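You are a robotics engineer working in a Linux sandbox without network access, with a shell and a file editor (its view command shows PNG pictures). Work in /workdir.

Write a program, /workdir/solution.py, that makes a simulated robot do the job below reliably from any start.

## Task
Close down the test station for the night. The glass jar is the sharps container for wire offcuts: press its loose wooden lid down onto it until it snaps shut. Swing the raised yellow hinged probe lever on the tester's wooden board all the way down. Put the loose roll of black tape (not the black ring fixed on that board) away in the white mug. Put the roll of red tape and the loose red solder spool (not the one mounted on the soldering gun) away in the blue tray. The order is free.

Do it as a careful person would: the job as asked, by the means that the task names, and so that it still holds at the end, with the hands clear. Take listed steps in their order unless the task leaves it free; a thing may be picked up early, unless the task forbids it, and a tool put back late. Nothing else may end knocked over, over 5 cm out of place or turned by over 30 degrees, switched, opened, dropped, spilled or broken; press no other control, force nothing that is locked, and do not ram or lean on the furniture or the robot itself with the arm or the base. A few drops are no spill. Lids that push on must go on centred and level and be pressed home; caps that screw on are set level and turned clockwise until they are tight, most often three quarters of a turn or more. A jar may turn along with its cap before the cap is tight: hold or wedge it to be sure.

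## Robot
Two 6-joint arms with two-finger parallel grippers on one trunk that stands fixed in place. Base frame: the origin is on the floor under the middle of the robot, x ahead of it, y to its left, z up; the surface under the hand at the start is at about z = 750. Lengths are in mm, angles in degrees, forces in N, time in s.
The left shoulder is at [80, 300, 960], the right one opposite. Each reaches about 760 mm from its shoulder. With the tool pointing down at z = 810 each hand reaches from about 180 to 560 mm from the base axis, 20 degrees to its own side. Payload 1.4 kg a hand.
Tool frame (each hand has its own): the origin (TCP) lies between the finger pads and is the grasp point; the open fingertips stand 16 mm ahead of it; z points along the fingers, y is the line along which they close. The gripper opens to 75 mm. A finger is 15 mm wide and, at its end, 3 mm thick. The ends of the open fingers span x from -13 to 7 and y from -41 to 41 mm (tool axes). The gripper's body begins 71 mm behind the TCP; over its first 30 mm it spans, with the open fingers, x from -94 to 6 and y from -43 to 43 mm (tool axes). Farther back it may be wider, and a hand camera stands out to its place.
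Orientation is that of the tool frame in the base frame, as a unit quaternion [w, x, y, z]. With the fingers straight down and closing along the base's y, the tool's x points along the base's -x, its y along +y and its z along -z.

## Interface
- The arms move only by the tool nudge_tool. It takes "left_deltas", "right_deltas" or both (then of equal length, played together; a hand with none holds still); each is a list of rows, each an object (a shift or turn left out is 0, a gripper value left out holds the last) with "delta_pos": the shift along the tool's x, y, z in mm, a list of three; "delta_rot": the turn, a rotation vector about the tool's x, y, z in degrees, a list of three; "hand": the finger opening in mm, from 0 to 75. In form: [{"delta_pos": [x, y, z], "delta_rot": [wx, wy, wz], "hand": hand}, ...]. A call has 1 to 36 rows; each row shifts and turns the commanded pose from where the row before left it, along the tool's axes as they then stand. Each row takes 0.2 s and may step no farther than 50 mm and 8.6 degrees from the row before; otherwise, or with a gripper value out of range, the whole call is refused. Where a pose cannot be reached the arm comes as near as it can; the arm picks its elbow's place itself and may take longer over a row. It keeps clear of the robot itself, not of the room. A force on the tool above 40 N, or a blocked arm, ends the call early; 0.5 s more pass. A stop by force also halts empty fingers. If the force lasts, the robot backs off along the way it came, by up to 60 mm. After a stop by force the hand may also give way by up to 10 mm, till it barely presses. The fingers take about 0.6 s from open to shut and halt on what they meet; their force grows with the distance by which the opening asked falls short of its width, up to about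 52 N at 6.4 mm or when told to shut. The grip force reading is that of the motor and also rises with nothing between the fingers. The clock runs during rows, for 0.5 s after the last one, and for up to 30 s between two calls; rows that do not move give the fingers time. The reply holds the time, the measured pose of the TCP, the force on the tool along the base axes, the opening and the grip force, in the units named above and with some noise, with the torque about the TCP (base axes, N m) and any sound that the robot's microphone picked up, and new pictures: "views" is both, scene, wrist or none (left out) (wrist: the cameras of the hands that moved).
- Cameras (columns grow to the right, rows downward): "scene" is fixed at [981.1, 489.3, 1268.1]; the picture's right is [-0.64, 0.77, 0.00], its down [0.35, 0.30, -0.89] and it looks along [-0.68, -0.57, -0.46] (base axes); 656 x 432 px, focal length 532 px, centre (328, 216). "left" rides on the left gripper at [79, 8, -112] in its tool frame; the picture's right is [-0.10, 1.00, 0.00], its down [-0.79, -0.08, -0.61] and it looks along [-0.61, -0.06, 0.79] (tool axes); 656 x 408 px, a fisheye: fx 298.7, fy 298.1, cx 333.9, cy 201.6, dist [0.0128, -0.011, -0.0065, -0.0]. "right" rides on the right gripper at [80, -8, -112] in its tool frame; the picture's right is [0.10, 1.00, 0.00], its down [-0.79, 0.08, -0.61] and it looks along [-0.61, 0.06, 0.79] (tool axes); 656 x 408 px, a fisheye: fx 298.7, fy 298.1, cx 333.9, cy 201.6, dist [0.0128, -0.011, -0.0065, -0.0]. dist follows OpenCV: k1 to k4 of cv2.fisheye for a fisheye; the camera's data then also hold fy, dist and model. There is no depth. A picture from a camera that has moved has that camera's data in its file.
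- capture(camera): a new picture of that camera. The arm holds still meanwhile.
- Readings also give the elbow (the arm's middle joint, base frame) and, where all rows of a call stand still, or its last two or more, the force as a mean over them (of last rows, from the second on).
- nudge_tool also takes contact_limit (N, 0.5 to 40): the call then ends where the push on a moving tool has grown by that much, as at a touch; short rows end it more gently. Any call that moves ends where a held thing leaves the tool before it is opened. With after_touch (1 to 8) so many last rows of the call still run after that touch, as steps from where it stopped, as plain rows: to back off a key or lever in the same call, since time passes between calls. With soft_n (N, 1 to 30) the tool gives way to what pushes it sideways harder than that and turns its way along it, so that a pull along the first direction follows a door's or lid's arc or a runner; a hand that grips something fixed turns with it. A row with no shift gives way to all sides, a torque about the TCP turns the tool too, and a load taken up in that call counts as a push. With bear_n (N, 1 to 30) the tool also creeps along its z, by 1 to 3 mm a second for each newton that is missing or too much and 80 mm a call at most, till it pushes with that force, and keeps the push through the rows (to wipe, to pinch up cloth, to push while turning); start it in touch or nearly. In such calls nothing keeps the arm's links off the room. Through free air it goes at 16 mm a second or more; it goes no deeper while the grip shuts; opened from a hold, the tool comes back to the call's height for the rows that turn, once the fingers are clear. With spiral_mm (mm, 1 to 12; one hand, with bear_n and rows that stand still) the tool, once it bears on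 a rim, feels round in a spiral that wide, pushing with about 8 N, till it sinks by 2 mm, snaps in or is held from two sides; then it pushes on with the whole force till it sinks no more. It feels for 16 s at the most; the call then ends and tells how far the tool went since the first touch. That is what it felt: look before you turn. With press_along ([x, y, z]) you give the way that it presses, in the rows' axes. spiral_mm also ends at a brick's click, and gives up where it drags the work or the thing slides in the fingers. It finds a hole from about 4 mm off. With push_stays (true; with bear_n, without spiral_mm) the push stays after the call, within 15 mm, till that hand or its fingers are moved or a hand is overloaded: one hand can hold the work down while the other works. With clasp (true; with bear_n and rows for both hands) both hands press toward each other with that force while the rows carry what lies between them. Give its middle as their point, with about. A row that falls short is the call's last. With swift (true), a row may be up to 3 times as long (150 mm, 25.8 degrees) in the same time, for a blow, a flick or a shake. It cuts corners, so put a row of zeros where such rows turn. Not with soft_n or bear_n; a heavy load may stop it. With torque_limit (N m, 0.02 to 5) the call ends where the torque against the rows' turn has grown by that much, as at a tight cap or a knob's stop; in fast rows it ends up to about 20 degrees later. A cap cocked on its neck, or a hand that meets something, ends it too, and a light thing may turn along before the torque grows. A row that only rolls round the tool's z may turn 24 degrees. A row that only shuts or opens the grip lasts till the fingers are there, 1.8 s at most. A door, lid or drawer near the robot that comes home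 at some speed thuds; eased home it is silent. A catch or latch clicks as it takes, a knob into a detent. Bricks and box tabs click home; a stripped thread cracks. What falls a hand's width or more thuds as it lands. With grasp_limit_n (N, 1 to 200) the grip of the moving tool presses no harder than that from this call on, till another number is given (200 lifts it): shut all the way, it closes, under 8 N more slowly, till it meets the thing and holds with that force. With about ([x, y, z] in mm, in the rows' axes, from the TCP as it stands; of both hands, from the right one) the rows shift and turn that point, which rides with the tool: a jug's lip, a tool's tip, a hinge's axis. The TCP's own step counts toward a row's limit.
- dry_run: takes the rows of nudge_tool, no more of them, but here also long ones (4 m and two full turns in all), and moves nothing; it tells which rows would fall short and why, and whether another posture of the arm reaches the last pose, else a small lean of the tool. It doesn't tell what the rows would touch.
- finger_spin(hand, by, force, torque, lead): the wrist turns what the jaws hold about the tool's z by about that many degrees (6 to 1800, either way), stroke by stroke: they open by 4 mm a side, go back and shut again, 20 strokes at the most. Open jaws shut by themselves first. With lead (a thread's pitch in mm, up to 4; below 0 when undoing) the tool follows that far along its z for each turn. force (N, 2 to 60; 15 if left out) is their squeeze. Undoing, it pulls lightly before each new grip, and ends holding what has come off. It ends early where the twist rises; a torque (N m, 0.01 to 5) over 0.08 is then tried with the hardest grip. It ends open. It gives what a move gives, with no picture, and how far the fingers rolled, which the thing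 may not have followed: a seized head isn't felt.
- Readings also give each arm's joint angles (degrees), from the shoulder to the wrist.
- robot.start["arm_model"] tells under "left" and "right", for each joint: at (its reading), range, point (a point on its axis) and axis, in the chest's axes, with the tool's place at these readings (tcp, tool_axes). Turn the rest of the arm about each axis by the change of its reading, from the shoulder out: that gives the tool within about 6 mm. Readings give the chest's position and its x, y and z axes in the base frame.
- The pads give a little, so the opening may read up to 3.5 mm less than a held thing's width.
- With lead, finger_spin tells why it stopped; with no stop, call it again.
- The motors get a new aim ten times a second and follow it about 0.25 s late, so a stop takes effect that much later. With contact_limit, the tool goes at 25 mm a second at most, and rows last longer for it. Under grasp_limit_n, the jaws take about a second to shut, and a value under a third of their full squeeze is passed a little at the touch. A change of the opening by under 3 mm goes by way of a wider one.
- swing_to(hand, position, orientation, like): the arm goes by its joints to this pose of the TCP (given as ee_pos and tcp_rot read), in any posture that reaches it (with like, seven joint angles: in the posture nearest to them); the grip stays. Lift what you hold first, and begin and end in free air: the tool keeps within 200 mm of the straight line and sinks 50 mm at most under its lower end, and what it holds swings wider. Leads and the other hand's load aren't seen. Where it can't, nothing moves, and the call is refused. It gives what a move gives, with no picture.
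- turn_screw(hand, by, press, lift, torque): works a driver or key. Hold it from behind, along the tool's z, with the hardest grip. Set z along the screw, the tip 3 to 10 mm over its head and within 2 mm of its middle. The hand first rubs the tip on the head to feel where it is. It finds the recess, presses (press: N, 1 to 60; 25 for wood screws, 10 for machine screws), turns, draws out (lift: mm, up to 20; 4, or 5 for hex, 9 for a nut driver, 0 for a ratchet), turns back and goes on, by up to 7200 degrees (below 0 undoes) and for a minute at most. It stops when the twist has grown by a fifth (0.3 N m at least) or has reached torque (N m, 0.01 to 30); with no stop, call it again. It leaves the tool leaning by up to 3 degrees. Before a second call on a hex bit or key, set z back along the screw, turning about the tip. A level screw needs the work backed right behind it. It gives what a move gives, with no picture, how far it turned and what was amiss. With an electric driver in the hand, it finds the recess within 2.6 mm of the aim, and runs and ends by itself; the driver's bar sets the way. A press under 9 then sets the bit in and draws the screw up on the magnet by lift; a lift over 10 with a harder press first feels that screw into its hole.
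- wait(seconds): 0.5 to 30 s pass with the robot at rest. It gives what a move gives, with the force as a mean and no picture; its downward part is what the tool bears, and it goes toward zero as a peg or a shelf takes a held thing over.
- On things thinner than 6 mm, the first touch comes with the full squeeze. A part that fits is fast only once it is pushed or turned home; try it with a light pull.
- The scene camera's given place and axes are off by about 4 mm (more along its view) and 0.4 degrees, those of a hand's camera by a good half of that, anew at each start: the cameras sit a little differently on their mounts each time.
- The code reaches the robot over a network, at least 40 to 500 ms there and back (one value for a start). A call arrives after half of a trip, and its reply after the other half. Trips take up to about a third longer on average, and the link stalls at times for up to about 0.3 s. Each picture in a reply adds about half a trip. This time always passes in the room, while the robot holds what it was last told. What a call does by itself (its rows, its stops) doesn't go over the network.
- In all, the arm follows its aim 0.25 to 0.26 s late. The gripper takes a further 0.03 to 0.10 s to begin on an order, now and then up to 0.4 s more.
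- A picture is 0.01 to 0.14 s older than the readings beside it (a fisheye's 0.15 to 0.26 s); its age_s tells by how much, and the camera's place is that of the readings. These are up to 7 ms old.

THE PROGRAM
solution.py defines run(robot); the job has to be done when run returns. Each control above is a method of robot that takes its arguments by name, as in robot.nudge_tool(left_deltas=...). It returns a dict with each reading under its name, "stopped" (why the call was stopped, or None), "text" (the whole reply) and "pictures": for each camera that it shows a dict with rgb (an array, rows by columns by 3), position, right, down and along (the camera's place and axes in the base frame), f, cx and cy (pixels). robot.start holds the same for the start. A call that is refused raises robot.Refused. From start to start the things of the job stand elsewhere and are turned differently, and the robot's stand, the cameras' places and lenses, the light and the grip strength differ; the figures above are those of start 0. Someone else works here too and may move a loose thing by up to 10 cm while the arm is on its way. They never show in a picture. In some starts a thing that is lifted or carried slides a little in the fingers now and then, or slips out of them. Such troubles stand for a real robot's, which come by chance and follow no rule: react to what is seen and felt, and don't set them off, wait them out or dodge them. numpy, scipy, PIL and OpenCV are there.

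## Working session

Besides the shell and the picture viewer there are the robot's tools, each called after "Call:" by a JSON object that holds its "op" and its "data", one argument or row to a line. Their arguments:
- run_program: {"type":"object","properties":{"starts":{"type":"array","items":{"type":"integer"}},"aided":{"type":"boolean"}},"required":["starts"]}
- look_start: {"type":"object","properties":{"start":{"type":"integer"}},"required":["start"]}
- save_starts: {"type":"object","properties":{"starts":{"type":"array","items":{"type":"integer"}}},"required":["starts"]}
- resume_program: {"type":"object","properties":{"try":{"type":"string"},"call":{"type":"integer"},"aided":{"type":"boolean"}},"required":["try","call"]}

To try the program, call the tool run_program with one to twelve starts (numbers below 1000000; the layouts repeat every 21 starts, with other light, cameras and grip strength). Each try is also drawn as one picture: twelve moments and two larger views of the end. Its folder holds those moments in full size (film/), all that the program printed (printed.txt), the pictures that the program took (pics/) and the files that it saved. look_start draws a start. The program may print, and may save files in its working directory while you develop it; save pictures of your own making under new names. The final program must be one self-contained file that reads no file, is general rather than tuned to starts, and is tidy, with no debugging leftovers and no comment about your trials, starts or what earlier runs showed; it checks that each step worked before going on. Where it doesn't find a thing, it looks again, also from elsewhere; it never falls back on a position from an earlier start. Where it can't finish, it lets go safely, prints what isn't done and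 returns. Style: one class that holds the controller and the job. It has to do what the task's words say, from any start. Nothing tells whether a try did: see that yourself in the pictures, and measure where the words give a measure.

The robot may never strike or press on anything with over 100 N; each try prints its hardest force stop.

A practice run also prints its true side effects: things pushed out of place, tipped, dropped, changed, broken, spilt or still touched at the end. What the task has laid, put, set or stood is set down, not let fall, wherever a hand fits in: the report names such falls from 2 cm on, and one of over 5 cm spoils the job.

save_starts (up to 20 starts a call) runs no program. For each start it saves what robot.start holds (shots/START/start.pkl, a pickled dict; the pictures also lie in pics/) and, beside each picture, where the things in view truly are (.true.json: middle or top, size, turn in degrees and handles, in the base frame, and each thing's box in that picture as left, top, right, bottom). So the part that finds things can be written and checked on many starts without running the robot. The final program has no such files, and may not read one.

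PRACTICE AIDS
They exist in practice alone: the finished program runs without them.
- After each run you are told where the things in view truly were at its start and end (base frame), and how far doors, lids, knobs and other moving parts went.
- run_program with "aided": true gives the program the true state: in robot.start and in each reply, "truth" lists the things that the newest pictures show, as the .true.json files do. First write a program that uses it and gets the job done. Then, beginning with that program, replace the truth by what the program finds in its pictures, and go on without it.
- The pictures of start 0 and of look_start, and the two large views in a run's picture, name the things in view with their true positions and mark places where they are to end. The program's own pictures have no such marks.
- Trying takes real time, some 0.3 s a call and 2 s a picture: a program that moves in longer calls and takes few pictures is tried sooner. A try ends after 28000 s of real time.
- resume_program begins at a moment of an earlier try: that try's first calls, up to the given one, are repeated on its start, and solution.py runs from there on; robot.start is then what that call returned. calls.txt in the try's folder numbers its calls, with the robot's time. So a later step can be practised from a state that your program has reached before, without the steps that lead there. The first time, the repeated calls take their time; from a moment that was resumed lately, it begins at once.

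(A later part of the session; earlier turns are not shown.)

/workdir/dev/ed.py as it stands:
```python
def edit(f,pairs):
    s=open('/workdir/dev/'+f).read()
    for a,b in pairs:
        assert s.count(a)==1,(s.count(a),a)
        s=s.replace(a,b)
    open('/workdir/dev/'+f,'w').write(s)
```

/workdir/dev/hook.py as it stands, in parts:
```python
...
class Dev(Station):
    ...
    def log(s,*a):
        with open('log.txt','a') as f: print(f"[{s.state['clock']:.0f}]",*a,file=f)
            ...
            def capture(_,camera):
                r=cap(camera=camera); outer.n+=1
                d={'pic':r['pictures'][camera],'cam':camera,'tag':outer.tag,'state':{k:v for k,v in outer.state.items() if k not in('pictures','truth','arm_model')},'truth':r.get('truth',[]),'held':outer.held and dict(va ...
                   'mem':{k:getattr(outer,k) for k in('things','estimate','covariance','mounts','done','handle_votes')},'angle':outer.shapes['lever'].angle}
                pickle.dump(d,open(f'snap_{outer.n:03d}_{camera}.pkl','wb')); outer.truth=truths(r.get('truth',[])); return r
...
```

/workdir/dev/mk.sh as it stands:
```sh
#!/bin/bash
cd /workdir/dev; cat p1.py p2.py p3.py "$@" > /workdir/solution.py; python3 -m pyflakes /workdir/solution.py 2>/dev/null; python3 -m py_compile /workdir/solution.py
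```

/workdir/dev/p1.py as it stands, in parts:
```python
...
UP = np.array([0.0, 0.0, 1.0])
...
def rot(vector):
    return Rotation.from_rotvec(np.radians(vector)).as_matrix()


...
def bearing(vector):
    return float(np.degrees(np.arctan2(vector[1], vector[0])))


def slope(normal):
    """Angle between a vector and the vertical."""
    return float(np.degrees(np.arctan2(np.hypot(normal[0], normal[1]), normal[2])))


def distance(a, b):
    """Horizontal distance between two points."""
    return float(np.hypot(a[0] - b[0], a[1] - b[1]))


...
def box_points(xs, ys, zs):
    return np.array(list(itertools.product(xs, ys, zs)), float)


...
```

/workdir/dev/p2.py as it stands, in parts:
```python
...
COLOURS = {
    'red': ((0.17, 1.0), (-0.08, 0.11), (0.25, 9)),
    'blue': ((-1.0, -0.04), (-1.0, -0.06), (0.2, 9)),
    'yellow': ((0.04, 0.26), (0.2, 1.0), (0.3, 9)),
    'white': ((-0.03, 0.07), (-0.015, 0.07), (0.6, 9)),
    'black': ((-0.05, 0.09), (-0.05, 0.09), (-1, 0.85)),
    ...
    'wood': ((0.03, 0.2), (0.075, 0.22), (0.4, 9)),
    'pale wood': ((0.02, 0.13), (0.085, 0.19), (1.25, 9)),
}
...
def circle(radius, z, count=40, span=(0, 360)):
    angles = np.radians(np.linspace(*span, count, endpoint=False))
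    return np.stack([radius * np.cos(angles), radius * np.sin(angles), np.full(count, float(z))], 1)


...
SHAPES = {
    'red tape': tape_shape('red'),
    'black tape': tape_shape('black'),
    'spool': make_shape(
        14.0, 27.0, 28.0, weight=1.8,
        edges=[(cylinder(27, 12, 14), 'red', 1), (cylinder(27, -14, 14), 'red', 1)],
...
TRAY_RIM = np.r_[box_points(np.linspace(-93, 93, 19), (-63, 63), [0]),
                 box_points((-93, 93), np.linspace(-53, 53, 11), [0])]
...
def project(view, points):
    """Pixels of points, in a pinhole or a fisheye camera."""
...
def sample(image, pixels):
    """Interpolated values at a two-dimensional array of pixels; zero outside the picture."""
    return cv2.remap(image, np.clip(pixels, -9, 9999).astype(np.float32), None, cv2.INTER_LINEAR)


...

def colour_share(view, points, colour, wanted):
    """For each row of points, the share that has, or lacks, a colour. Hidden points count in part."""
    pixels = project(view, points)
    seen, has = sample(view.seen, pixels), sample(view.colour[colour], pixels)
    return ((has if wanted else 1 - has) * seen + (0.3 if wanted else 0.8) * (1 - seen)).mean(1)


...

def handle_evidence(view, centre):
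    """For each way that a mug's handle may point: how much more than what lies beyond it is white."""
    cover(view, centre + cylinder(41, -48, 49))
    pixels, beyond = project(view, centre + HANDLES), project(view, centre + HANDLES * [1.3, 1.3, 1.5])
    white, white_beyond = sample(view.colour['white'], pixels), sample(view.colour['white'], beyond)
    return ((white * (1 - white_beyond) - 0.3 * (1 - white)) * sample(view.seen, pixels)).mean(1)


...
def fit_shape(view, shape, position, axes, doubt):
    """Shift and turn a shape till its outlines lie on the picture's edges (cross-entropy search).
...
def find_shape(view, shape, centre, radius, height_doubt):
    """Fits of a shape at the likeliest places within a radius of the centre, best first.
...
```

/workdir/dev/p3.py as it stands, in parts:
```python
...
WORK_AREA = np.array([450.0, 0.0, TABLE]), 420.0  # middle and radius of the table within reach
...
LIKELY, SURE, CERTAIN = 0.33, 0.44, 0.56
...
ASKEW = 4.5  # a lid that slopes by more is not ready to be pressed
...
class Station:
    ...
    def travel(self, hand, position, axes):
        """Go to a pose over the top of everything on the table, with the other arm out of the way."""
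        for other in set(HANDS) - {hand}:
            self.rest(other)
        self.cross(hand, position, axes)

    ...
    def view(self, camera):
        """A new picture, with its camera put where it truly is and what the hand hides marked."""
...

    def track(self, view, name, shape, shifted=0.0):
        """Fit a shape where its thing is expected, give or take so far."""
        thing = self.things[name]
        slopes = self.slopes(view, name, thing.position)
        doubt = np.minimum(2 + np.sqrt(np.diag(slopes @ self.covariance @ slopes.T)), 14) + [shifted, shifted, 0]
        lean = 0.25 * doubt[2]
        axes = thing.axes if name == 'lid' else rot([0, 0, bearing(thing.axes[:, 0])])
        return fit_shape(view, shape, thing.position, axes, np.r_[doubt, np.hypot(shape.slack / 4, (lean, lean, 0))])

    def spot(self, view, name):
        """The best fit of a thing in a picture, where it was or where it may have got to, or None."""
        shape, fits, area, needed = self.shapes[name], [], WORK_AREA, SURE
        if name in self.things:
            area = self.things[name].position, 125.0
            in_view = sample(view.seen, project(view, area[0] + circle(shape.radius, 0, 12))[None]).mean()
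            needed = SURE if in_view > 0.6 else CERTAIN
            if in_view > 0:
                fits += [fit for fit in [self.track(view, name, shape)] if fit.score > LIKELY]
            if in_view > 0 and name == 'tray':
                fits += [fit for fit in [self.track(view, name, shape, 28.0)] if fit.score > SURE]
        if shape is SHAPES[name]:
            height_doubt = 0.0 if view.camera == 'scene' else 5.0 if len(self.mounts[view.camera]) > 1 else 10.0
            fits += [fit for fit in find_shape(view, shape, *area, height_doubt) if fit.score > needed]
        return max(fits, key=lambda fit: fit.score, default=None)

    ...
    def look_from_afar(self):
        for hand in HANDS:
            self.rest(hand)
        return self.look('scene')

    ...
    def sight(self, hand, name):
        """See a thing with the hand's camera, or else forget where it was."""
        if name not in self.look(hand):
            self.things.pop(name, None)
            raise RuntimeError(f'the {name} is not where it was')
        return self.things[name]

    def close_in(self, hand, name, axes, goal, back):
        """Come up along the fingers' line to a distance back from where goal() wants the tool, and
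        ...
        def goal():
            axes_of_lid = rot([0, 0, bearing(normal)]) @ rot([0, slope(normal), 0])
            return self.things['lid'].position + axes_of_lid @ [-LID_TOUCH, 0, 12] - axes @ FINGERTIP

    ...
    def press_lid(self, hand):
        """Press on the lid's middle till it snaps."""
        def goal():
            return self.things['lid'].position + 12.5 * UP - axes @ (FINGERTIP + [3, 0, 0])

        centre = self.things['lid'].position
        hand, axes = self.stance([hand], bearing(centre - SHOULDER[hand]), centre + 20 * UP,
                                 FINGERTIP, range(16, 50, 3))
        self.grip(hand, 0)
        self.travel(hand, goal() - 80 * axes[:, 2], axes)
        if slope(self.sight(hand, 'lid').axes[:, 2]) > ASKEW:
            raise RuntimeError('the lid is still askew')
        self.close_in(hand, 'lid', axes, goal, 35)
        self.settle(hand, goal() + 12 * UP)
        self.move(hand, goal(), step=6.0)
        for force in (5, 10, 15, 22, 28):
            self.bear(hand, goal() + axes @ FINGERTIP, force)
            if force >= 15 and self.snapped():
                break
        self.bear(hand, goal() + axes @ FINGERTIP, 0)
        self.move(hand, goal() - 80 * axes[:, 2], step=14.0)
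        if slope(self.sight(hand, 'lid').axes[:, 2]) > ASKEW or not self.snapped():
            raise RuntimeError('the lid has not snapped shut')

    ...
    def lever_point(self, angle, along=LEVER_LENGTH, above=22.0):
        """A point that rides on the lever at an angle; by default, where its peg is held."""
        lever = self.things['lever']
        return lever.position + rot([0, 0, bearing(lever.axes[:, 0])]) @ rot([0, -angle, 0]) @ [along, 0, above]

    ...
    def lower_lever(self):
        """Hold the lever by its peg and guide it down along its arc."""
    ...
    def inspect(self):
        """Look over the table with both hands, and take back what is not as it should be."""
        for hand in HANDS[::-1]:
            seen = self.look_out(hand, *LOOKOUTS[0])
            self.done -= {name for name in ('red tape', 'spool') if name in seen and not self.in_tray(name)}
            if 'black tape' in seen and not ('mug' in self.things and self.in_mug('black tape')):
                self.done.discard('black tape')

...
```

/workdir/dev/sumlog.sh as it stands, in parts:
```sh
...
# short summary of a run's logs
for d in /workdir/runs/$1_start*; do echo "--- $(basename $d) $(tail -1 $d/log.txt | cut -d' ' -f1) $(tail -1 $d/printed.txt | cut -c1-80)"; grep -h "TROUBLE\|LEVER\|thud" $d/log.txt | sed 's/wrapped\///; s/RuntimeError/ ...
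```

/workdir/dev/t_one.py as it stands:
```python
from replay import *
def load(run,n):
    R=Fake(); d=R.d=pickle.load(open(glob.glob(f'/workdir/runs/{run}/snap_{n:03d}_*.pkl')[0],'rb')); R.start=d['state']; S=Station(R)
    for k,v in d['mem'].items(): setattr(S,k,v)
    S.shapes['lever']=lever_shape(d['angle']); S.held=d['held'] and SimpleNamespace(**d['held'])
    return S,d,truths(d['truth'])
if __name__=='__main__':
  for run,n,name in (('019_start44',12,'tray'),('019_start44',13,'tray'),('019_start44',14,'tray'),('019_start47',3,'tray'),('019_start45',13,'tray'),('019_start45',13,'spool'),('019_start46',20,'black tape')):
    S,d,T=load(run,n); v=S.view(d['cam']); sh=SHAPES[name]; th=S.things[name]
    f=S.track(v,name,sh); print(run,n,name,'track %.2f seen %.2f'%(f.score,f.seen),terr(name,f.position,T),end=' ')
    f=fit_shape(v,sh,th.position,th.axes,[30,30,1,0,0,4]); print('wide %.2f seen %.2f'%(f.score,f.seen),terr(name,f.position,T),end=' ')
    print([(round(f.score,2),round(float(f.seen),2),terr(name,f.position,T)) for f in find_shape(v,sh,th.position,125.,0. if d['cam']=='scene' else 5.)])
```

View /workdir/dev/z.png

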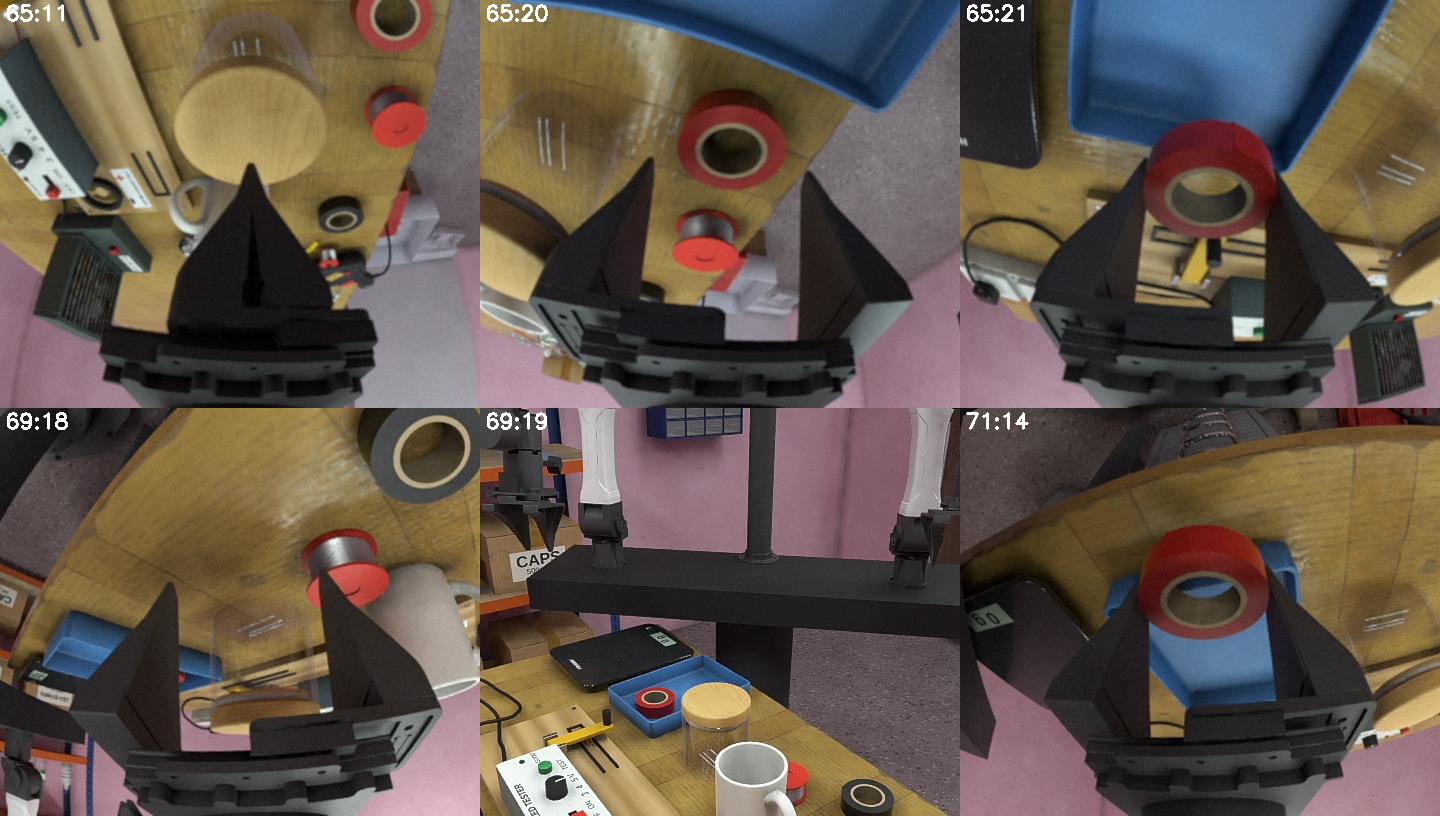

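```bash
cd /workdir/dev; cat lidlog.py; for s in 65 68 72; do echo $s; awk '/===== lid/{c++} c==1' ../runs/022_start$s/log.txt | grep "centre_lid" | tail -n +4 | sed 's/.*aim \[\(.*\)\] err \[\(.*\)\] w/\1 \2/' | awk '{printf "(%.0f,%.0f,%.0f)%s ", $1+$4,$2+$5,$3+$6,$9}'; echo; grep "LOOK [56]" ../runs/022_start$s/log.txt | sed 's/.*lid:/lid:/; s/tray.*TRUE/TRUE/'; done; cat t_col.py
```

```text
import re,sys,glob,numpy as np
for f in sorted(glob.glob(f'/workdir/runs/{sys.argv[1]}_start*/log.txt')):
    L=open(f).read().split('===== lever')[0].split('\n'); out=[]; est=None; low=None; rel=None
    for l in L:
        m=re.search(r'lid:[\d.]+\((.*?)\) s(\d+)@(-?\d+).*TRUE lid \[(.*?)\] (\d+)',l)
        if m:
            e=np.array(m[1].split(','),float); c=np.array(m[4].split(),float)
            if out and 'after' not in ''.join(out): out.append(f'after:{m[5]}deg')
            if not out: est,low,tl=c+e,np.array([np.cos(np.radians(int(m[3]))),np.sin(np.radians(int(m[3]))),0]),m[2]
        m=re.search(r'centre_lid(/bear|/settle)? \w \d+ aim \[(.*?)\] err \[(.*?)\]',l)
        if m and est is not None:
            p=np.array(m[2].split(),float)+np.array(m[3].split(),float)
            if m[1]=='/settle': rel=p; out=[f's{tl} top{p[2]:.0f}']
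            elif rel is not None: out.append(f"({(p-rel)@low:.0f},{p[2]-rel[2]:.0f})"+('S' if 'snap' in l else ''))
    print(f.split('/')[-2],' '.join(out))
65
(471,-61,888) (468,-64,879) (464,-68,878) (464,-65,877) (465,-65,877) (465,-64,877) (465,-64,876) (465,-64,876) (465,-63,876) (467,-62,877) (469,-60,876) (471,-58,877) (476,-52,877) (480,-49,876) (477,-54,907) 
lid:0.54(3,-1,-1) s18@45 TRUE lid [492. -32. 844.] 19 jar [495. -28. 792.]
lid:0.46(3,-1,-2) s7@54 lever:0.60(5,-1,-0) TRUE lid [494. -30. 842.] 8 jar [495. -28. 792.]
lid:0.60(-3,-2,0) s1@-27 tray:0.67(-6,-1,0) lever:0.55(-7,-3,-2)
68
(462,-64,886) (460,-61,887) (463,-62,888) (461,-60,886) (458,-65,878) (455,-66,877) (456,-66,876) (456,-65,875) (456,-63,875) (456,-63,875) (457,-63,875) (457,-62,875) (457,-62,875) (458,-61,875) (460,-59,875) (465,-54,875) (468,-51,874) (471,-48,874) (468,-53,906) 
lid:0.56(-5,-2,-1) s17@47 TRUE lid [492. -32. 844.] 19 jar [495. -28. 792.]
lid:0.52(-4,-1,-2) s6@61 lever:0.63(-5,0,-0) TRUE lid [494. -31. 842.] 8 jar [495. -28. 792.]
72
(507,-90,887) (503,-95,876) (496,-99,867) (494,-100,854) (494,-100,850)snap (491,-104,881) 
lid:0.66(6,3,-1) s19@47 lever:0.62(6,6,-0) TRUE lid [527. -67. 844.] 19 jar [530. -64. 792.]
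lid:0.59(7,3,0) s1@26 lever:0.61(6,6,-0) TRUE lid [531. -63. 838.] 1 jar [531. -63. 792.]
from t_one import *
S,d,T=load(sys.argv[1],int(sys.argv[2])); name=sys.argv[3]; v=S.view(d['cam']); sh=SHAPES[name]; f=S.track(v,name,sh); print(f.score,f.seen)
c=project(v,f.position).astype(int); im=d['pic']['rgb'].copy(); K=4; y0,x0=max(c[1]-50,0),max(c[0]-80,0)
crop=lambda a:cv2.resize(a[y0:y0+100,x0:x0+160],None,fx=K,fy=K,interpolation=cv2.INTER_LINEAR)
A=crop(im); B=cv2.cvtColor(crop((v.colour[sh.edges[0][1]]*255).astype(np.uint8)),cv2.COLOR_GRAY2RGB)
for vert,_,_ in sh.edges:
    for p in project(v,outline(v,f.position+vert@f.axes.T,60)[0]): cv2.circle(B,tuple(((p-[x0,y0]+.5)*K).astype(int)),2,(255,0,0),-1)
print([im[c[1]+k,c[0]+25] for k in range(-25,26,8)])
cv2.imwrite('z.png',np.hstack([A,B])[:,:,::-1])
```

```bash
cd /workdir/dev; cat > t_lidc.py <<'E'
from t_one import *
for run in sorted(glob.glob('/workdir/runs/02[12]_start*')):
    out=[]
    for n in range(4,16):
        S,d,T=load(run.split('/')[-1],n)
        if d['tag']!='lid' or d['cam']=='scene' or 'lid' not in S.things: continue
        v=S.view(d['cam']); f=S.track(v,'lid',SHAPES['lid']); px=project(v,f.position+circle(25,12,12))[None]
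        rgb=v.rgb; total=rgb.sum(2); r,y=np.moveaxis(-np.diff(rgb,axis=2),2,0)/(total+30); w=(r>.03)&(r<.2)&(y>.1)
        out.append('%.2f/%.2f/%.2f'%(f.score,sample(v.colour['pale wood'],px).mean(),sample(total,px).mean()/np.median(total[w])))
    print(run[-7:],*out)
E
python3 t_lidc.py
```

```text
start53 0.67/1.00/1.47 0.64/0.80/1.35 0.55/0.90/1.41 0.56/0.89/1.40
start54 0.68/0.87/1.38 0.63/0.78/1.36 0.61/0.99/1.45 0.59/0.98/1.45
start55 0.64/0.99/1.44 0.57/0.84/1.34 0.47/0.78/1.35 0.48/0.76/1.34
start56 0.69/0.99/1.46 0.66/0.76/1.36 0.62/0.86/1.44 0.66/0.74/1.24 0.56/0.84/1.37 0.57/0.84/1.37
start57 0.69/1.00/1.52 0.65/0.77/1.36 0.61/0.98/1.45 0.60/0.98/1.46
start58 0.67/1.00/1.46 0.63/0.84/1.36 0.51/0.86/1.38 0.49/0.84/1.37 0.67/1.00/1.46 0.60/0.82/1.33 0.50/0.87/1.39 0.50/0.87/1.39
start59 0.67/1.00/1.46 0.62/0.77/1.34 0.57/0.89/1.39 0.56/0.88/1.39
start60 0.64/0.98/1.42 0.63/0.84/1.35 0.51/0.79/1.35 0.50/0.79/1.35
start61 0.68/1.00/1.50 0.65/0.89/1.39 0.57/0.91/1.41 0.57/0.90/1.41
start62 0.70/1.00/1.50 0.67/0.70/1.31 0.58/0.95/1.43 0.58/0.93/1.42
start63 0.66/1.00/1.47 0.62/0.82/1.37 0.57/0.93/1.41 0.44/0.66/1.30 0.56/0.94/1.42
start64 0.67/0.99/1.45 0.64/0.66/1.27 0.53/0.86/1.38 0.38/0.47/1.24 0.52/0.84/1.37
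start65 0.61/0.99/1.45 0.54/0.82/1.35 0.46/0.77/1.34 0.60/0.99/1.45 0.53/0.82/1.33 0.46/0.80/1.37 0.33/0.41/1.22 0.46/0.80/1.36 0.37/0.54/1.26 0.50/0.89/1.40
start66 0.72/1.00/1.56 0.70/0.79/1.41 0.56/0.95/1.45 0.46/0.79/1.37 0.57/0.95/1.44
start67 0.69/1.00/1.53 0.62/0.84/1.37 0.61/0.97/1.45 0.48/0.67/1.31 0.60/0.97/1.45
start68 0.63/0.99/1.45 0.56/0.80/1.32 0.52/0.79/1.34 0.66/1.00/1.45 0.58/0.80/1.30 0.51/0.84/1.37 0.37/0.37/1.20 0.52/0.83/1.37
start69 0.65/0.98/1.45 0.60/0.82/1.37 0.64/0.84/1.35 0.60/0.94/1.41 0.44/0.70/1.32 0.60/0.95/1.41
start70 0.69/0.99/1.47 0.65/0.71/1.35 0.57/0.91/1.41 0.42/0.58/1.28 0.57/0.88/1.39
start71 0.64/0.99/1.49 0.59/0.76/1.36 0.51/0.84/1.39 0.36/0.53/1.26 0.50/0.85/1.40
start72 0.70/1.00/1.48 0.66/0.77/1.36 0.59/0.93/1.42 0.45/0.61/1.28 0.60/0.91/1.40
```

```bash
cd /workdir/dev; cat t_scene.py | head -30; cat t_reg.py; for th in 1.18 1.12; do sed "s/^for run in sorted(glob.glob('\/workdir\/runs\/02\[12\]_start\*')):/COLOURS['pale wood']=(*COLOURS['pale wood'][:2],($th,9))\nfor run in sorted(glob.glob('\/workdir\/runs\/022_start6[458]')):/" t_lidc.py > /tmp/t.py; PYTHONPATH=. python3 /tmp/t.py; done
```

```text
from replay import *
import json
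res={k:[] for k in SHAPES}
for s in list(range(int(sys.argv[1]),78,2)):
    st=pickle.load(open(f'../shots/{s}/start.pkl','rb')); v=make_view(st['pictures']['scene'])
    L=json.load(open(glob.glob(f'../shots/{s}/**/*scene*.true.json',recursive=True)[0])); L=L if isinstance(L,list) else L['things']; T=truths(L)
    for k in ('tray','lever'):
        F=find_shape(v,SHAPES[k],*WORK_AREA,0.); f=F[0] if F else None
        if k not in T: continue
        t=[t for t in L if t['name'] in({'tray':'blue tray','lever':'probe lever'}[k],)][0]
        if f is None: print(s,k,'none'); continue
        dy=(bearing(f.axes[:,1])-t['yaw']+90)%180-90 if k=='tray' else (bearing(-f.axes[:,1])-bearing(np.array(t['axis']))+180)%360-180
        e=np.linalg.norm(f.position-T[k]); res[k].append((f.score,e,abs(dy)))
        if f.score>SURE and (e>35 or abs(dy)>5): print(s,k,round(f.score,2),round(e),round(dy))
for k,r in res.items():
    if r: print(k,len(r),np.percentile(r,[0,10,50,90,100],axis=0).round(2).T.tolist())
"""replay whole runs; report false sightings, misses of the handle, mean scores"""
from replay import *
import collections
for run in sorted(glob.glob('/workdir/runs/'+sys.argv[2]+'_start*'))[int(sys.argv[1])::2]:
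    R=Fake(); S=None; sc=collections.defaultdict(list); bad=[]; hs=[]; yaw=None
    for f in sorted(glob.glob(run+'/snap*.pkl')):
        d=R.d=pickle.load(open(f,'rb'))
        if S is None: R.start=d['state']; S=Station(R)
        S.state=d['state']; S.held=d.get('held') and SimpleNamespace(**d['held'])
        if S.held: S.things.pop(S.held.name,None)
        T=truths(d['truth']); S.shapes['lever']=lever_shape(int(T['angle'])) if T.get('angle',95)<94 else S.shapes['lever']
        for k in list(S.things):
            if k in d['mem']['things'] and k in('lid',) and 'lid' in T and abs(S.things[k].position[2]-T['lid'][2])>4 and int(f.split('snap_')[1][:3])>4: S.place(k,d['mem']['things'][k].position,np.eye(3),(8,8,4))
        seen=S.look(d['cam']); E={k:terr(k,S.things[k].position,T) for k in seen}; E={k:e for k,e in E.items() if e is not None}
        for k,v in seen.items(): sc[k].append(v.score)
        if len(E)>1:
            m=np.median(list(E.values()),0); bad+=[(f.split('snap_')[1][:3],k,round(float(seen[k].score),2),(e-m).round().tolist()) for k,e in E.items() if np.linalg.norm(e-m)>(8 if k!='lever' else 12) and int(f.split('snap_')[1][:3])>2]
        yaw=next((t['yaw'] for t in d['truth'] if t['name']=='mug'),yaw)
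        if yaw is not None: hs.append(int((S.handle_votes.argmax()*6-yaw+180)%360-180))
    print(run[-11:],' '.join(f'{k[:3]}{len(v)}:{np.mean(v):.2f}' for k,v in sorted(sc.items())),'handle',hs[2::4],bad,flush=True)Traceback (most recent call last):
  File "/tmp/t.py", line 1, in <module>
    from t_one import *
  File "/workdir/dev/t_one.py", line 1, in <module>
    from replay import *
  File "/workdir/dev/replay.py", line 3, in <module>
    exec(''.join(open(f'/workdir/dev/p{i}.py').read() for i in (1,2,3)))
    ~~~~^^^^^^^^^^^^^^^^^^^^^^^^^^^^^^^^^^^^^^^^^^^^^^^^^^^^^^^^^^^^^^^^
  File "<string>", line 9, in <module>
ModuleNotFoundError: No module named 'cv2'
Traceback (most recent call last):
  File "/tmp/t.py", line 1, in <module>
    from t_one import *
  File "/workdir/dev/t_one.py", line 1, in <module>
    from replay import *
  File "/workdir/dev/replay.py", line 3, in <module>
    exec(''.join(open(f'/workdir/dev/p{i}.py').read() for i in (1,2,3)))
    ~~~~^^^^^^^^^^^^^^^^^^^^^^^^^^^^^^^^^^^^^^^^^^^^^^^^^^^^^^^^^^^^^^^^
  File "<string>", line 9, in <module>
ModuleNotFoundError: No module named 'cv2'
```

```bash
cd /workdir/dev; cat > t_lidc2.py <<'E'
from t_one import *
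th=float(sys.argv[1]); COLOURS['pale wood']=(*COLOURS['pale wood'][:2],(th,9)); tr=[]; fa=[]; close=[]; sl=[]
for run in sorted(glob.glob('/workdir/runs/022_start*')):
    for n in range(1,len(glob.glob(run+'/snap*'))+1):
        S,d,T=load(run.split('/')[-1],n)
        if 'lid' not in T or (d['tag'] not in('lid','survey','ghost')): continue
        v=S.view(d['cam'])
        if d['tag']=='lid' and d['cam']!='scene' and 'lid' in S.things:
            f=S.track(v,'lid',SHAPES['lid']); close.append(f.score); sl.append(slope(f.axes[:,2])-next(t['tilt'] for t in d['truth'] if t['name']=='lid'))
        else:
            F=find_shape(v,SHAPES['lid'],*WORK_AREA,0. if d['cam']=='scene' else 10.); ok=[f.score for f in F if np.linalg.norm(f.position-T['lid'])<40]
            tr.append(max(ok,default=0)); fa.append(max([f.score for f in F if np.linalg.norm(f.position-T['lid'])>=40],default=0))
P=lambda x:np.percentile(x,[0,10,25,50,90,100]).round(2).tolist()
print(th,'close',P(close),'slope err',P(sl),'found',P(tr),'false',P(fa))
E
export OMP_NUM_THREADS=1; (python3 t_lidc2.py 1.25 & python3 t_lidc2.py 1.17; wait); python3 t_lidc2.py 1.1
```

```text
1.25 close [0.33, 0.43, 0.5, 0.57, 0.66, 0.72] slope err [-2.56, -1.33, -0.66, 0.25, 1.19, 2.29] found [0.0, 0.56, 0.6, 0.66, 0.78, 0.81] false [0.0, 0.0, 0.0, 0.0, 0.18, 0.62]
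1.17 close [0.39, 0.49, 0.55, 0.61, 0.68, 0.71] slope err [-2.79, -1.56, -1.0, 0.18, 1.09, 2.03] found [0.0, 0.55, 0.6, 0.65, 0.77, 0.81] false [0.0, 0.0, 0.15, 0.18, 0.25, 0.6]
1.1 close [0.43, 0.52, 0.57, 0.62, 0.68, 0.71] slope err [-3.06, -1.74, -1.31, 0.17, 1.06, 1.84] found [0.0, 0.52, 0.57, 0.63, 0.75, 0.8] false [0.11, 0.16, 0.2, 0.22, 0.29, 0.59]
```

```bash
cd /workdir/dev; python3 - <<'E'
from ed import edit
edit('p2.py',[("(1.25, 9))","(1.17, 9))"),
("""def handle_evidence(view, centre):""",'''def slid_tray(view, position, axes):
    """The best fit of the tray at the place near a position where its blue inside ends at its rim."""
    steps = np.arange(-108, 109, 6.0)
    places, rim = position + box_points(steps, steps, [0]), TRAY_RIM @ axes.T
    inside = colour_share(view, places[:, None] + 0.9 * rim + 15 * UP, 'blue', True)
    outside = colour_share(view, places[:, None] + 1.14 * rim + 15 * UP, 'blue', False)
    return fit_shape(view, SHAPES['tray'], places[(inside * outside).argmax()], axes, [7, 7, 2, 1, 1, 6])


def handle_evidence(view, centre):''')])
E
cat > t_tray.py <<'E'
from t_one import *
import collections
res=[]
for run in sorted(glob.glob('/workdir/runs/02[12]_start*')+glob.glob('/workdir/runs/019_start4[457]'))[int(sys.argv[1])::2]:
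    for n in range(3,len(glob.glob(run+'/snap*'))+1):
        S,d,T=load(run.split('/')[-1],n)
        if 'tray' not in T or 'tray' not in S.things or d['cam']=='scene' or d['tag']=='ghost': continue
        v=S.view(d['cam']); th=S.things['tray']; f=S.track(v,'tray',SHAPES['tray']); w=S.track(v,'tray',SHAPES['tray'],28.); g=slid_tray(v,th.position,rot([0,0,bearing(th.axes[:,0])]))
        e=[distance(x.position,T['tray']) for x in(th,f,w,g)]
        if e[0]>16 or (e[3]>16 and g.score>min(f.score,0.4)): print(run[-11:],n,'est %.0f | track %.0f %.2f | wide %.0f %.2f | slid %.0f %.2f seen %.2f'%(e[0],e[1],f.score,e[2],w.score,e[3],g.score,g.seen),flush=True)
E
export OMP_NUM_THREADS=1; time (python3 t_tray.py 0 >/tmp/a0 & python3 t_tray.py 1 >/tmp/a1; wait); cat /tmp/a0 /tmp/a1 | sort | head -50
```

```text
019_start44 12 est 37 | track 30 0.41 | wide 9 0.69 | slid 9 0.69 seen 0.46
019_start44 13 est 35 | track 34 0.49 | wide 8 0.59 | slid 8 0.59 seen 0.38
019_start44 15 est 35 | track 36 0.39 | wide 8 0.63 | slid 8 0.63 seen 0.80
019_start44 17 est 10 | track 6 0.65 | wide 29 0.53 | slid 66 0.47 seen 0.76
019_start45 13 est 27 | track 14 0.46 | wide 10 0.56 | slid 10 0.57 seen 0.41
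019_start45 14 est 12 | track 3 0.63 | wide 58 0.42 | slid 47 0.62 seen 0.41
019_start47 10 est 17 | track 43 0.00 | wide 179 0.00 | slid 166 0.00 seen 0.31
019_start47 11 est 18 | track 38 0.00 | wide 178 0.00 | slid 62 0.00 seen 0.30
019_start47 12 est 18 | track 14 0.68 | wide 14 0.70 | slid 14 0.69 seen 0.89
019_start47 13 est 15 | track 17 0.59 | wide 15 0.62 | slid 17 0.59 seen 0.71
019_start47 14 est 14 | track 17 0.65 | wide 18 0.63 | slid 16 0.65 seen 0.40
019_start47 15 est 11 | track 17 0.74 | wide 17 0.74 | slid 16 0.74 seen 0.62
019_start47 16 est 12 | track 17 0.44 | wide 27 0.40 | slid 25 0.40 seen 0.25
019_start47 18 est 14 | track 17 0.72 | wide 17 0.72 | slid 17 0.72 seen 0.50
019_start47 19 est 14 | track 15 0.71 | wide 17 0.68 | slid 18 0.68 seen 0.65
019_start47 20 est 14 | track 19 0.69 | wide 20 0.69 | slid 19 0.69 seen 1.00
019_start47 25 est 15 | track 19 0.77 | wide 20 0.77 | slid 20 0.77 seen 0.56
019_start47 26 est 16 | track 20 0.72 | wide 20 0.73 | slid 21 0.73 seen 0.78
019_start47 4 est 45 | track 35 0.41 | wide 7 0.75 | slid 6 0.76 seen 0.48
021_start53 13 est 5 | track 5 0.66 | wide 5 0.66 | slid 53 0.43 seen 0.57
021_start53 19 est 6 | track 8 0.65 | wide 8 0.65 | slid 17 0.62 seen 0.94
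021_start55 13 est 7 | track 5 0.62 | wide 66 0.35 | slid 68 0.45 seen 0.50
021_start56 16 est 4 | track 5 0.65 | wide 4 0.65 | slid 28 0.58 seen 0.47
021_start57 15 est 4 | track 4 0.64 | wide 61 0.35 | slid 62 0.52 seen 0.45
021_start58 18 est 9 | track 12 0.57 | wide 16 0.55 | slid 63 0.45 seen 0.72
021_start58 25 est 9 | track 6 0.05 | wide 5 0.05 | slid 41 0.05 seen 0.14
021_start59 16 est 3 | track 1 0.61 | wide 1 0.61 | slid 63 0.55 seen 0.43
021_start60 13 est 3 | track 2 0.61 | wide 53 0.37 | slid 60 0.54 seen 0.43
021_start61 13 est 9 | track 9 0.62 | wide 10 0.62 | slid 62 0.47 seen 0.74
021_start62 13 est 3 | track 1 0.65 | wide 1 0.65 | slid 61 0.50 seen 0.47
021_start62 23 est 2 | track 3 0.04 | wide 26 0.08 | slid 26 0.07 seen 0.05
022_start65 20 est 39 | track 38 0.39 | wide 47 0.36 | slid 8 0.64 seen 0.43
022_start65 21 est 39 | track 37 0.42 | wide 24 0.38 | slid 6 0.50 seen 0.34
022_start65 23 est 37 | track 38 0.33 | wide 8 0.68 | slid 8 0.68 seen 1.00
022_start66 14 est 8 | track 10 0.66 | wide 37 0.44 | slid 64 0.54 seen 0.41
022_start68 18 est 12 | track 14 0.63 | wide 15 0.63 | slid 36 0.51 seen 0.49
022_start68 22 est 15 | track 18 0.64 | wide 18 0.64 | slid 18 0.64 seen 0.74
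022_start68 23 est 16 | track 19 0.69 | wide 19 0.69 | slid 19 0.69 seen 0.94
022_start68 25 est 16 | track 16 0.60 | wide 23 0.61 | slid 17 0.61 seen 0.61
022_start68 30 est 16 | track 17 0.73 | wide 19 0.73 | slid 18 0.73 seen 0.73
022_start69 15 est 2 | track 1 0.61 | wide 48 0.33 | slid 68 0.47 seen 0.52
022_start69 4 est 5 | track 10 0.51 | wide 14 0.52 | slid 16 0.52 seen 0.34
022_start70 14 est 4 | track 5 0.64 | wide 5 0.64 | slid 35 0.55 seen 0.50
022_start71 13 est 74 | track 69 0.33 | wide 62 0.35 | slid 5 0.54 seen 0.40
022_start71 14 est 73 | track 69 0.08 | wide 53 0.13 | slid 6 0.42 seen 0.33
022_start71 29 est 6 | track 6 0.08 | wide 35 0.08 | slid 29 0.08 seen 0.08
022_start72 13 est 7 | track 9 0.55 | wide 11 0.54 | slid 34 0.47 seen 0.47
022_start72 16 est 7 | track 7 0.63 | wide 57 0.35 | slid 70 0.50 seen 0.48
real	0m33.279s
user	1m1.757s
sys	0m1.963s
```

```bash
cd /workdir/dev; python3 - <<'E'
from ed import edit
edit('p2.py',[
('''def colour_share(view, points, colour, wanted):
    """For each row of points, the share that has, or lacks, a colour. Hidden points count in part."""''','''def colour_share(view, points, colour, wanted, hidden=None):
    """For each row of points, the share that has, or lacks, a colour. Hidden points count in part."""
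    hidden = hidden or (0.3 if wanted else 0.8)'''),
("(0.3 if wanted else 0.8) * (1 - seen)).mean(1)","hidden * (1 - seen)).mean(1)"),
("15 * UP, 'blue', True)","15 * UP, 'blue', True, hidden=0.8)")])
E
export OMP_NUM_THREADS=1; (python3 t_tray.py 0 >/tmp/a0 & python3 t_tray.py 1 >/tmp/a1; wait); cat /tmp/a0 /tmp/a1 | sort | grep -v "start47\|start68" | head -50
```

```text
019_start44 12 est 37 | track 30 0.41 | wide 9 0.69 | slid 9 0.69 seen 0.46
019_start44 13 est 35 | track 34 0.49 | wide 8 0.59 | slid 8 0.59 seen 0.38
019_start44 15 est 35 | track 36 0.39 | wide 8 0.63 | slid 8 0.63 seen 0.79
019_start44 17 est 10 | track 6 0.65 | wide 29 0.53 | slid 66 0.47 seen 0.76
019_start45 13 est 27 | track 14 0.46 | wide 10 0.56 | slid 10 0.57 seen 0.41
019_start45 14 est 12 | track 3 0.63 | wide 58 0.42 | slid 47 0.62 seen 0.41
019_start45 22 est 5 | track 8 0.56 | wide 11 0.56 | slid 71 0.45 seen 0.49
021_start53 13 est 5 | track 5 0.66 | wide 5 0.66 | slid 28 0.58 seen 0.44
021_start53 19 est 6 | track 8 0.65 | wide 8 0.65 | slid 17 0.62 seen 0.94
021_start54 14 est 2 | track 4 0.59 | wide 4 0.59 | slid 43 0.53 seen 0.42
021_start56 16 est 4 | track 5 0.65 | wide 4 0.65 | slid 28 0.58 seen 0.47
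021_start58 18 est 9 | track 12 0.57 | wide 16 0.55 | slid 28 0.56 seen 0.38
021_start58 25 est 9 | track 6 0.05 | wide 5 0.05 | slid 41 0.05 seen 0.14
021_start59 16 est 3 | track 1 0.61 | wide 1 0.61 | slid 63 0.55 seen 0.43
021_start60 13 est 3 | track 2 0.61 | wide 53 0.37 | slid 60 0.54 seen 0.43
021_start61 13 est 9 | track 9 0.62 | wide 10 0.62 | slid 62 0.47 seen 0.74
022_start63 14 est 7 | track 11 0.60 | wide 12 0.58 | slid 33 0.60 seen 0.45
022_start64 14 est 4 | track 1 0.62 | wide 2 0.64 | slid 17 0.62 seen 0.40
022_start65 20 est 39 | track 38 0.39 | wide 47 0.36 | slid 8 0.64 seen 0.43
022_start65 21 est 39 | track 37 0.42 | wide 24 0.38 | slid 6 0.50 seen 0.34
022_start65 23 est 37 | track 38 0.33 | wide 8 0.68 | slid 8 0.68 seen 1.00
022_start69 4 est 5 | track 10 0.51 | wide 14 0.52 | slid 16 0.52 seen 0.34
022_start71 13 est 74 | track 69 0.33 | wide 62 0.35 | slid 5 0.54 seen 0.40
022_start71 14 est 73 | track 69 0.08 | wide 53 0.13 | slid 6 0.42 seen 0.33
022_start71 29 est 6 | track 6 0.08 | wide 35 0.08 | slid 29 0.08 seen 0.08
022_start72 13 est 7 | track 9 0.55 | wide 11 0.54 | slid 34 0.47 seen 0.47
```

```bash
cd /workdir/dev; python3 - <<'E'
from ed import edit
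edit('p3.py',[("""            if in_view > 0 and name == 'tray':
                fits += [fit for fit in [self.track(view, name, shape, 28.0)] if fit.score > SURE]
""","""            if in_view > 0 and name == 'tray' and not (fits and fits[0].score > CERTAIN):
                fits += [fit for fit in [slid_tray(view, area[0], self.upright(name))] if fit.score > SURE]
"""),
('''    def track(self, view, name, shape, shifted=0.0):
        """Fit a shape where its thing is expected, give or take so far."""''','''    def upright(self, name):
        """The axes of a thing that stands on the table."""
        return rot([0, 0, bearing(self.things[name].axes[:, 0])])

    def track(self, view, name, shape):
        """Fit a shape where its thing is expected."""'''),
("slopes.T)), 14) + [shifted, shifted, 0]","slopes.T)), 14)"),
("else rot([0, 0, bearing(thing.axes[:, 0])])\n        return fit_shape","else self.upright(name)\n        return fit_shape"),
("""        lever = self.things['lever']
        return lever.position + rot([0, 0, bearing(lever.axes[:, 0])]) @ rot([0, -angle, 0]) @ [along, 0, above]""",
"""        return self.things['lever'].position + self.upright('lever') @ rot([0, -angle, 0]) @ [along, 0, above]"""),
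("""        self.travel(hand, goal() - 80 * axes[:, 2], axes)
        if slope(self.sight(hand, 'lid').axes[:, 2]) > ASKEW:
            raise RuntimeError('the lid is still askew')
        self.close_in(hand, 'lid', axes, goal, 35)
""","""        self.travel(hand, goal() - 85 * axes[:, 2], axes)
        if slope(self.sight(hand, 'lid').axes[:, 2]) > ASKEW:
            raise RuntimeError('the lid is still askew')
        self.close_in(hand, 'lid', axes, goal, 45)
"""),
])
E
sed -i 's/w=S.track(v,.tray.,SHAPES\[.tray.\],28.);/w=f;/' t_tray.py
cat > e10.py <<'E'
class Lev(Dev):
    on=False
    def nudge(s,hand,rows,**o):
        super().nudge(hand,rows,**o)
        if o.get('grasp_limit_n')==12: s.on=True
        if s.on:
            r=s.robot.capture(camera='scene'); s.log('ANGLE',[ (t['now']) for t in r['truth'] if t['name']=='probe lever'], s.state[hand+'_contact_force'])
def run(robot):
    s=Lev(robot); s.inspect(); s.look_from_afar(); s.lower_lever()
E
./mk.sh hook.py e10.py
```

```text
(no output)
```

Call:
{"op": "run_program", "data": {
  "starts": [63,69],
  "aided": true
}}

```text
start 63: the program ran to its end; ended at 57 s after 33 calls; force stops 0; side effects: none; picture: runs/023_start63/film.png
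truly, at the start (base frame, mm): glass storage jar middle [530.0, -64.0, 792.0], turned -135.0 degrees; probe lever middle [570.0, -281.0, 823.0], turned to 95.0 degrees (shut 0.0, open 95.0); insulating tape middle [590.0, 133.0, 759.0], turned 76.0 degrees; mug middle [658.0, 6.0, 797.0], turned 146.0 degrees; solder spool middle [506.0, 86.0, 764.0], turned -76.0 degrees; blue tray middle [385.0, -145.0, 765.0], turned -132.0 degrees; insulating tape middle [405.0, 11.0, 759.0], turned 130.0 degrees; kitchen scale middle [262.0, -283.0, 759.0], turned -135.0 degrees; led tester cord middle [550.0, -379.0, 776.0]; fume fan cord middle [612.0, -350.0, 761.0]; led tester plug middle [552.0, -495.0, 787.0], turned -135.0 degrees; lid middle [527.0, -67.0, 844.0], turned -135.0 degrees; test button middle [660.0, -242.0, 817.0], slid to -0.0 (shut 0.0, open 4.0); fume fan plug middle [481.0, -566.0, 787.0], turned -135.0 degrees; short wire middle [526.0, -59.0, 756.0], turned -135.0 degrees; soldering gun plug middle [490.0, 90.0, 665.0], turned -135.0 degrees
truly, at the end (base frame, mm): glass storage jar middle [530.0, -64.0, 792.0], turned -135.0 degrees; probe lever middle [532.0, -244.0, 780.0], turned to -0.0 degrees (shut 0.0, open 95.0); insulating tape middle [590.0, 133.0, 759.0], turned 76.0 degrees; mug middle [658.0, 6.0, 797.0], turned 146.0 degrees; solder spool middle [506.0, 86.0, 764.0], turned -76.0 degrees; blue tray middle [385.0, -145.0, 765.0], turned -132.0 degrees; insulating tape middle [405.0, 11.0, 759.0], turned 130.0 degrees; lid middle [527.0, -67.0, 844.0], turned -135.0 degrees; test button middle [660.0, -242.0, 817.0], slid to -0.0 (shut 0.0, open 4.0); short wire middle [539.0, -72.0, 756.0], turned -135.0 degrees; short wire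 middle [535.0, -68.0, 756.0], turned -135.0 degrees; voltage dial middle [696.0, -212.0, 820.0], turned to 0.0 degrees (shut -40.0, open 40.0); short wire middle [526.0, -59.0, 756.0], turned -135.0 degrees; led tester cord middle [550.0, -379.0, 776.0]; fume fan cord middle [612.0, -350.0, 761.0]; tester power switch middle [735.0, -170.0, 818.0], slid to 0.0 (shut 0.0, open 12.0)
truly, parts that move: probe lever turns from 0 (shut) to 95 (open) degrees: 95 at the start, -0 to 95 on the way, -0 at the end; test button slides from 0 (shut) to 4 (open) mm: -0 at the start, -0 to -0 on the way, -0 at the end; voltage dial turns from -40 (shut) to 40 (open) degrees: 0 at the start, 0 to 0 on the way, 0 at the end; kitchen scale tare button slides from 0 (shut) to 2 (open) mm: -0 at the start, -0 to -0 on the way, -0 at the end; tester power switch slides from 0 (shut) to 12 (open) mm: 0 at the start, 0 to 0 on the way, 0 at the end; top bench drawer unit drawer slides from 0 (shut) to 315 (open) mm: 0 at the start, 0 to 0 on the way, 0 at the end

start 69: the program ran to its end; ended at 49 s after 34 calls; force stops 0; side effects: none; picture: runs/023_start69/film.png
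truly, at the start (base frame, mm): glass storage jar middle [530.0, 7.0, 792.0], turned -135.0 degrees; probe lever middle [570.0, -210.0, 823.0], turned to 95.0 degrees (shut 0.0, open 95.0); insulating tape middle [588.0, 203.0, 759.0], turned -20.0 degrees; mug middle [663.0, 79.0, 797.0], turned 43.0 degrees; solder spool middle [511.0, 117.0, 764.0], turned 61.0 degrees; blue tray middle [385.0, -74.0, 765.0], turned -132.0 degrees; insulating tape middle [433.0, 54.0, 759.0], turned -42.0 degrees; led tester cord middle [550.0, -308.0, 776.0]; kitchen scale middle [262.0, -212.0, 759.0], turned -135.0 degrees; led tester plug middle [552.0, -424.0, 787.0], turned -135.0 degrees; fume fan plug middle [481.0, -495.0, 787.0], turned -135.0 degrees; fume fan cord middle [612.0, -279.0, 761.0]; soldering gun plug middle [490.0, 160.0, 665.0], turned -135.0 degrees; kitchen scale tare button middle [162.0, -190.0, 769.0], slid to -0.0 (shut 0.0, open 2.0); test button middle [660.0, -171.0, 817.0], slid to -0.0 (shut 0.0, open 4.0); lid middle [527.0, 3.0, 844.0], turned -135.0 degrees
truly, at the end (base frame, mm): glass storage jar middle [530.0, 7.0, 792.0], turned -135.0 degrees; probe lever middle [532.0, -173.0, 780.0], turned to -0.0 degrees (shut 0.0, open 95.0); insulating tape middle [588.0, 203.0, 759.0], turned -20.0 degrees; mug middle [663.0, 79.0, 797.0], turned 43.0 degrees; solder spool middle [511.0, 117.0, 764.0], turned 61.0 degrees; blue tray middle [385.0, -74.0, 765.0], turned -132.0 degrees; insulating tape middle [433.0, 54.0, 759.0], turned -42.0 degrees; lid middle [527.0, 3.0, 844.0], turned -135.0 degrees; test button middle [660.0, -171.0, 817.0], slid to -0.0 (shut 0.0, open 4.0); short wire middle [539.0, -1.0, 756.0], turned -135.0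 degrees; voltage dial middle [696.0, -141.0, 820.0], turned to 0.0 degrees (shut -40.0, open 40.0); short wire middle [535.0, 3.0, 756.0], turned -135.0 degrees; short wire middle [526.0, 11.0, 756.0], turned -135.0 degrees; led tester cord middle [550.0, -308.0, 776.0]; fume fan cord middle [612.0, -279.0, 761.0]; tester power switch middle [735.0, -99.0, 818.0], slid to 0.0 (shut 0.0, open 12.0)
truly, parts that move: probe lever turns from 0 (shut) to 95 (open) degrees: 95 at the start, -0 to 95 on the way, -0 at the end; kitchen scale tare button slides from 0 (shut) to 2 (open) mm: -0 at the start, -0 to -0 on the way, -0 at the end; test button slides from 0 (shut) to 4 (open) mm: -0 at the start, -0 to -0 on the way, -0 at the end; voltage dial turns from -40 (shut) to 40 (open) degrees: 0 at the start, 0 to 0 on the way, 0 at the end; tester power switch slides from 0 (shut) to 12 (open) mm: 0 at the start, 0 to 0 on the way, 0 at the end
```

```bash
cd /workdir; for s in 63 69; do grep -B1 ANGLE runs/023_start$s/log.txt | cut -c1-130; done
```

```text
[38] <module>/lower_lever/grip r 1 aim [ 576.8 -294.1  860.8] err [ 0.1  1.9 -2.6] w 11.6
[38] ANGLE [94.3] [6.2, 0.1, 2.4]
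[45] <module>/lower_lever r 26 aim [ 502.  -218.1  803.9] err [ 5.5 -3.  11.3] w 11.6
[45] ANGLE [10.9] [-0.5, -0.2, 3.7]
[47] lower_lever r 1 aim [ 502.  -218.1  803.9] err [ 3.7 -1.8  5. ] w 11.6
[47] ANGLE [6.1] [-1.4, -0.9, 3.6]
[49] lower_lever r 1 aim [ 502.  -218.1  803.9] err [ 2.6 -1.6  0.9] w 11.6
[49] ANGLE [2.8] [1.5, 1.4, 2.2]
[50] lower_lever r 1 aim [ 502.  -218.1  803.9] err [ 1.8 -0.3 -2.8] w 11.6 heard: thud
[50] ANGLE [0.2] [1.8, -0.3, 3.6]
[52] <module>/lower_lever/grip r 1 aim [ 502.  -218.1  803.9] err [ -6.1  -0.7 -11.8] w 35.6
[52] ANGLE [-0.0] [2.3, -0.5, 1.7]
[56] <module>/lower_lever r 10 aim [ 490.1 -206.   936. ] err [-2.5 -0.3 -1.6] w 35.6
[56] ANGLE [-0.0] [0.0, -0.6, -2.6]
[35] <module>/lower_lever/grip r 1 aim [ 578.8 -225.4  860.6] err [-3.8 -1.6 -1.4] w 11.9
[35] ANGLE [94.9] [-5.2, -0.7, 0.1]
[41] <module>/lower_lever r 26 aim [ 504.9 -148.5  803.7] err [-2.3 -5.7  3.6] w 11.9
[41] ANGLE [4.7] [-1.0, -0.5, 3.7]
[42] lower_lever r 1 aim [ 504.9 -148.5  803.7] err [-3.3 -4.4 -2.6] w 12.2 heard: thud
[42] ANGLE [-0.0] [5.0, 0.8, 3.9]
[43] lower_lever r 1 aim [ 504.9 -148.5  803.7] err [-3.6 -4.6 -2.6] w 12.2
[43] ANGLE [-0.0] [-2.3, 0.0, 2.1]
[44] lower_lever r 1 aim [ 504.9 -148.5  803.7] err [-3.6 -4.3 -2.9] w 12.2
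[44] ANGLE [-0.0] [3.3, 0.4, 4.5]
[46] <module>/lower_lever/grip r 1 aim [ 504.9 -148.5  803.7] err [-6.  -3.6 -4.6] w 36.2
[46] ANGLE [-0.0] [-0.6, -0.7, 2.2]
[49] <module>/lower_lever r 10 aim [ 493.1 -136.3  935.8] err [-2.1 -1.7 -5.7] w 36.2
[49] ANGLE [-0.0] [-1.7, -1.5, -2.3]
```

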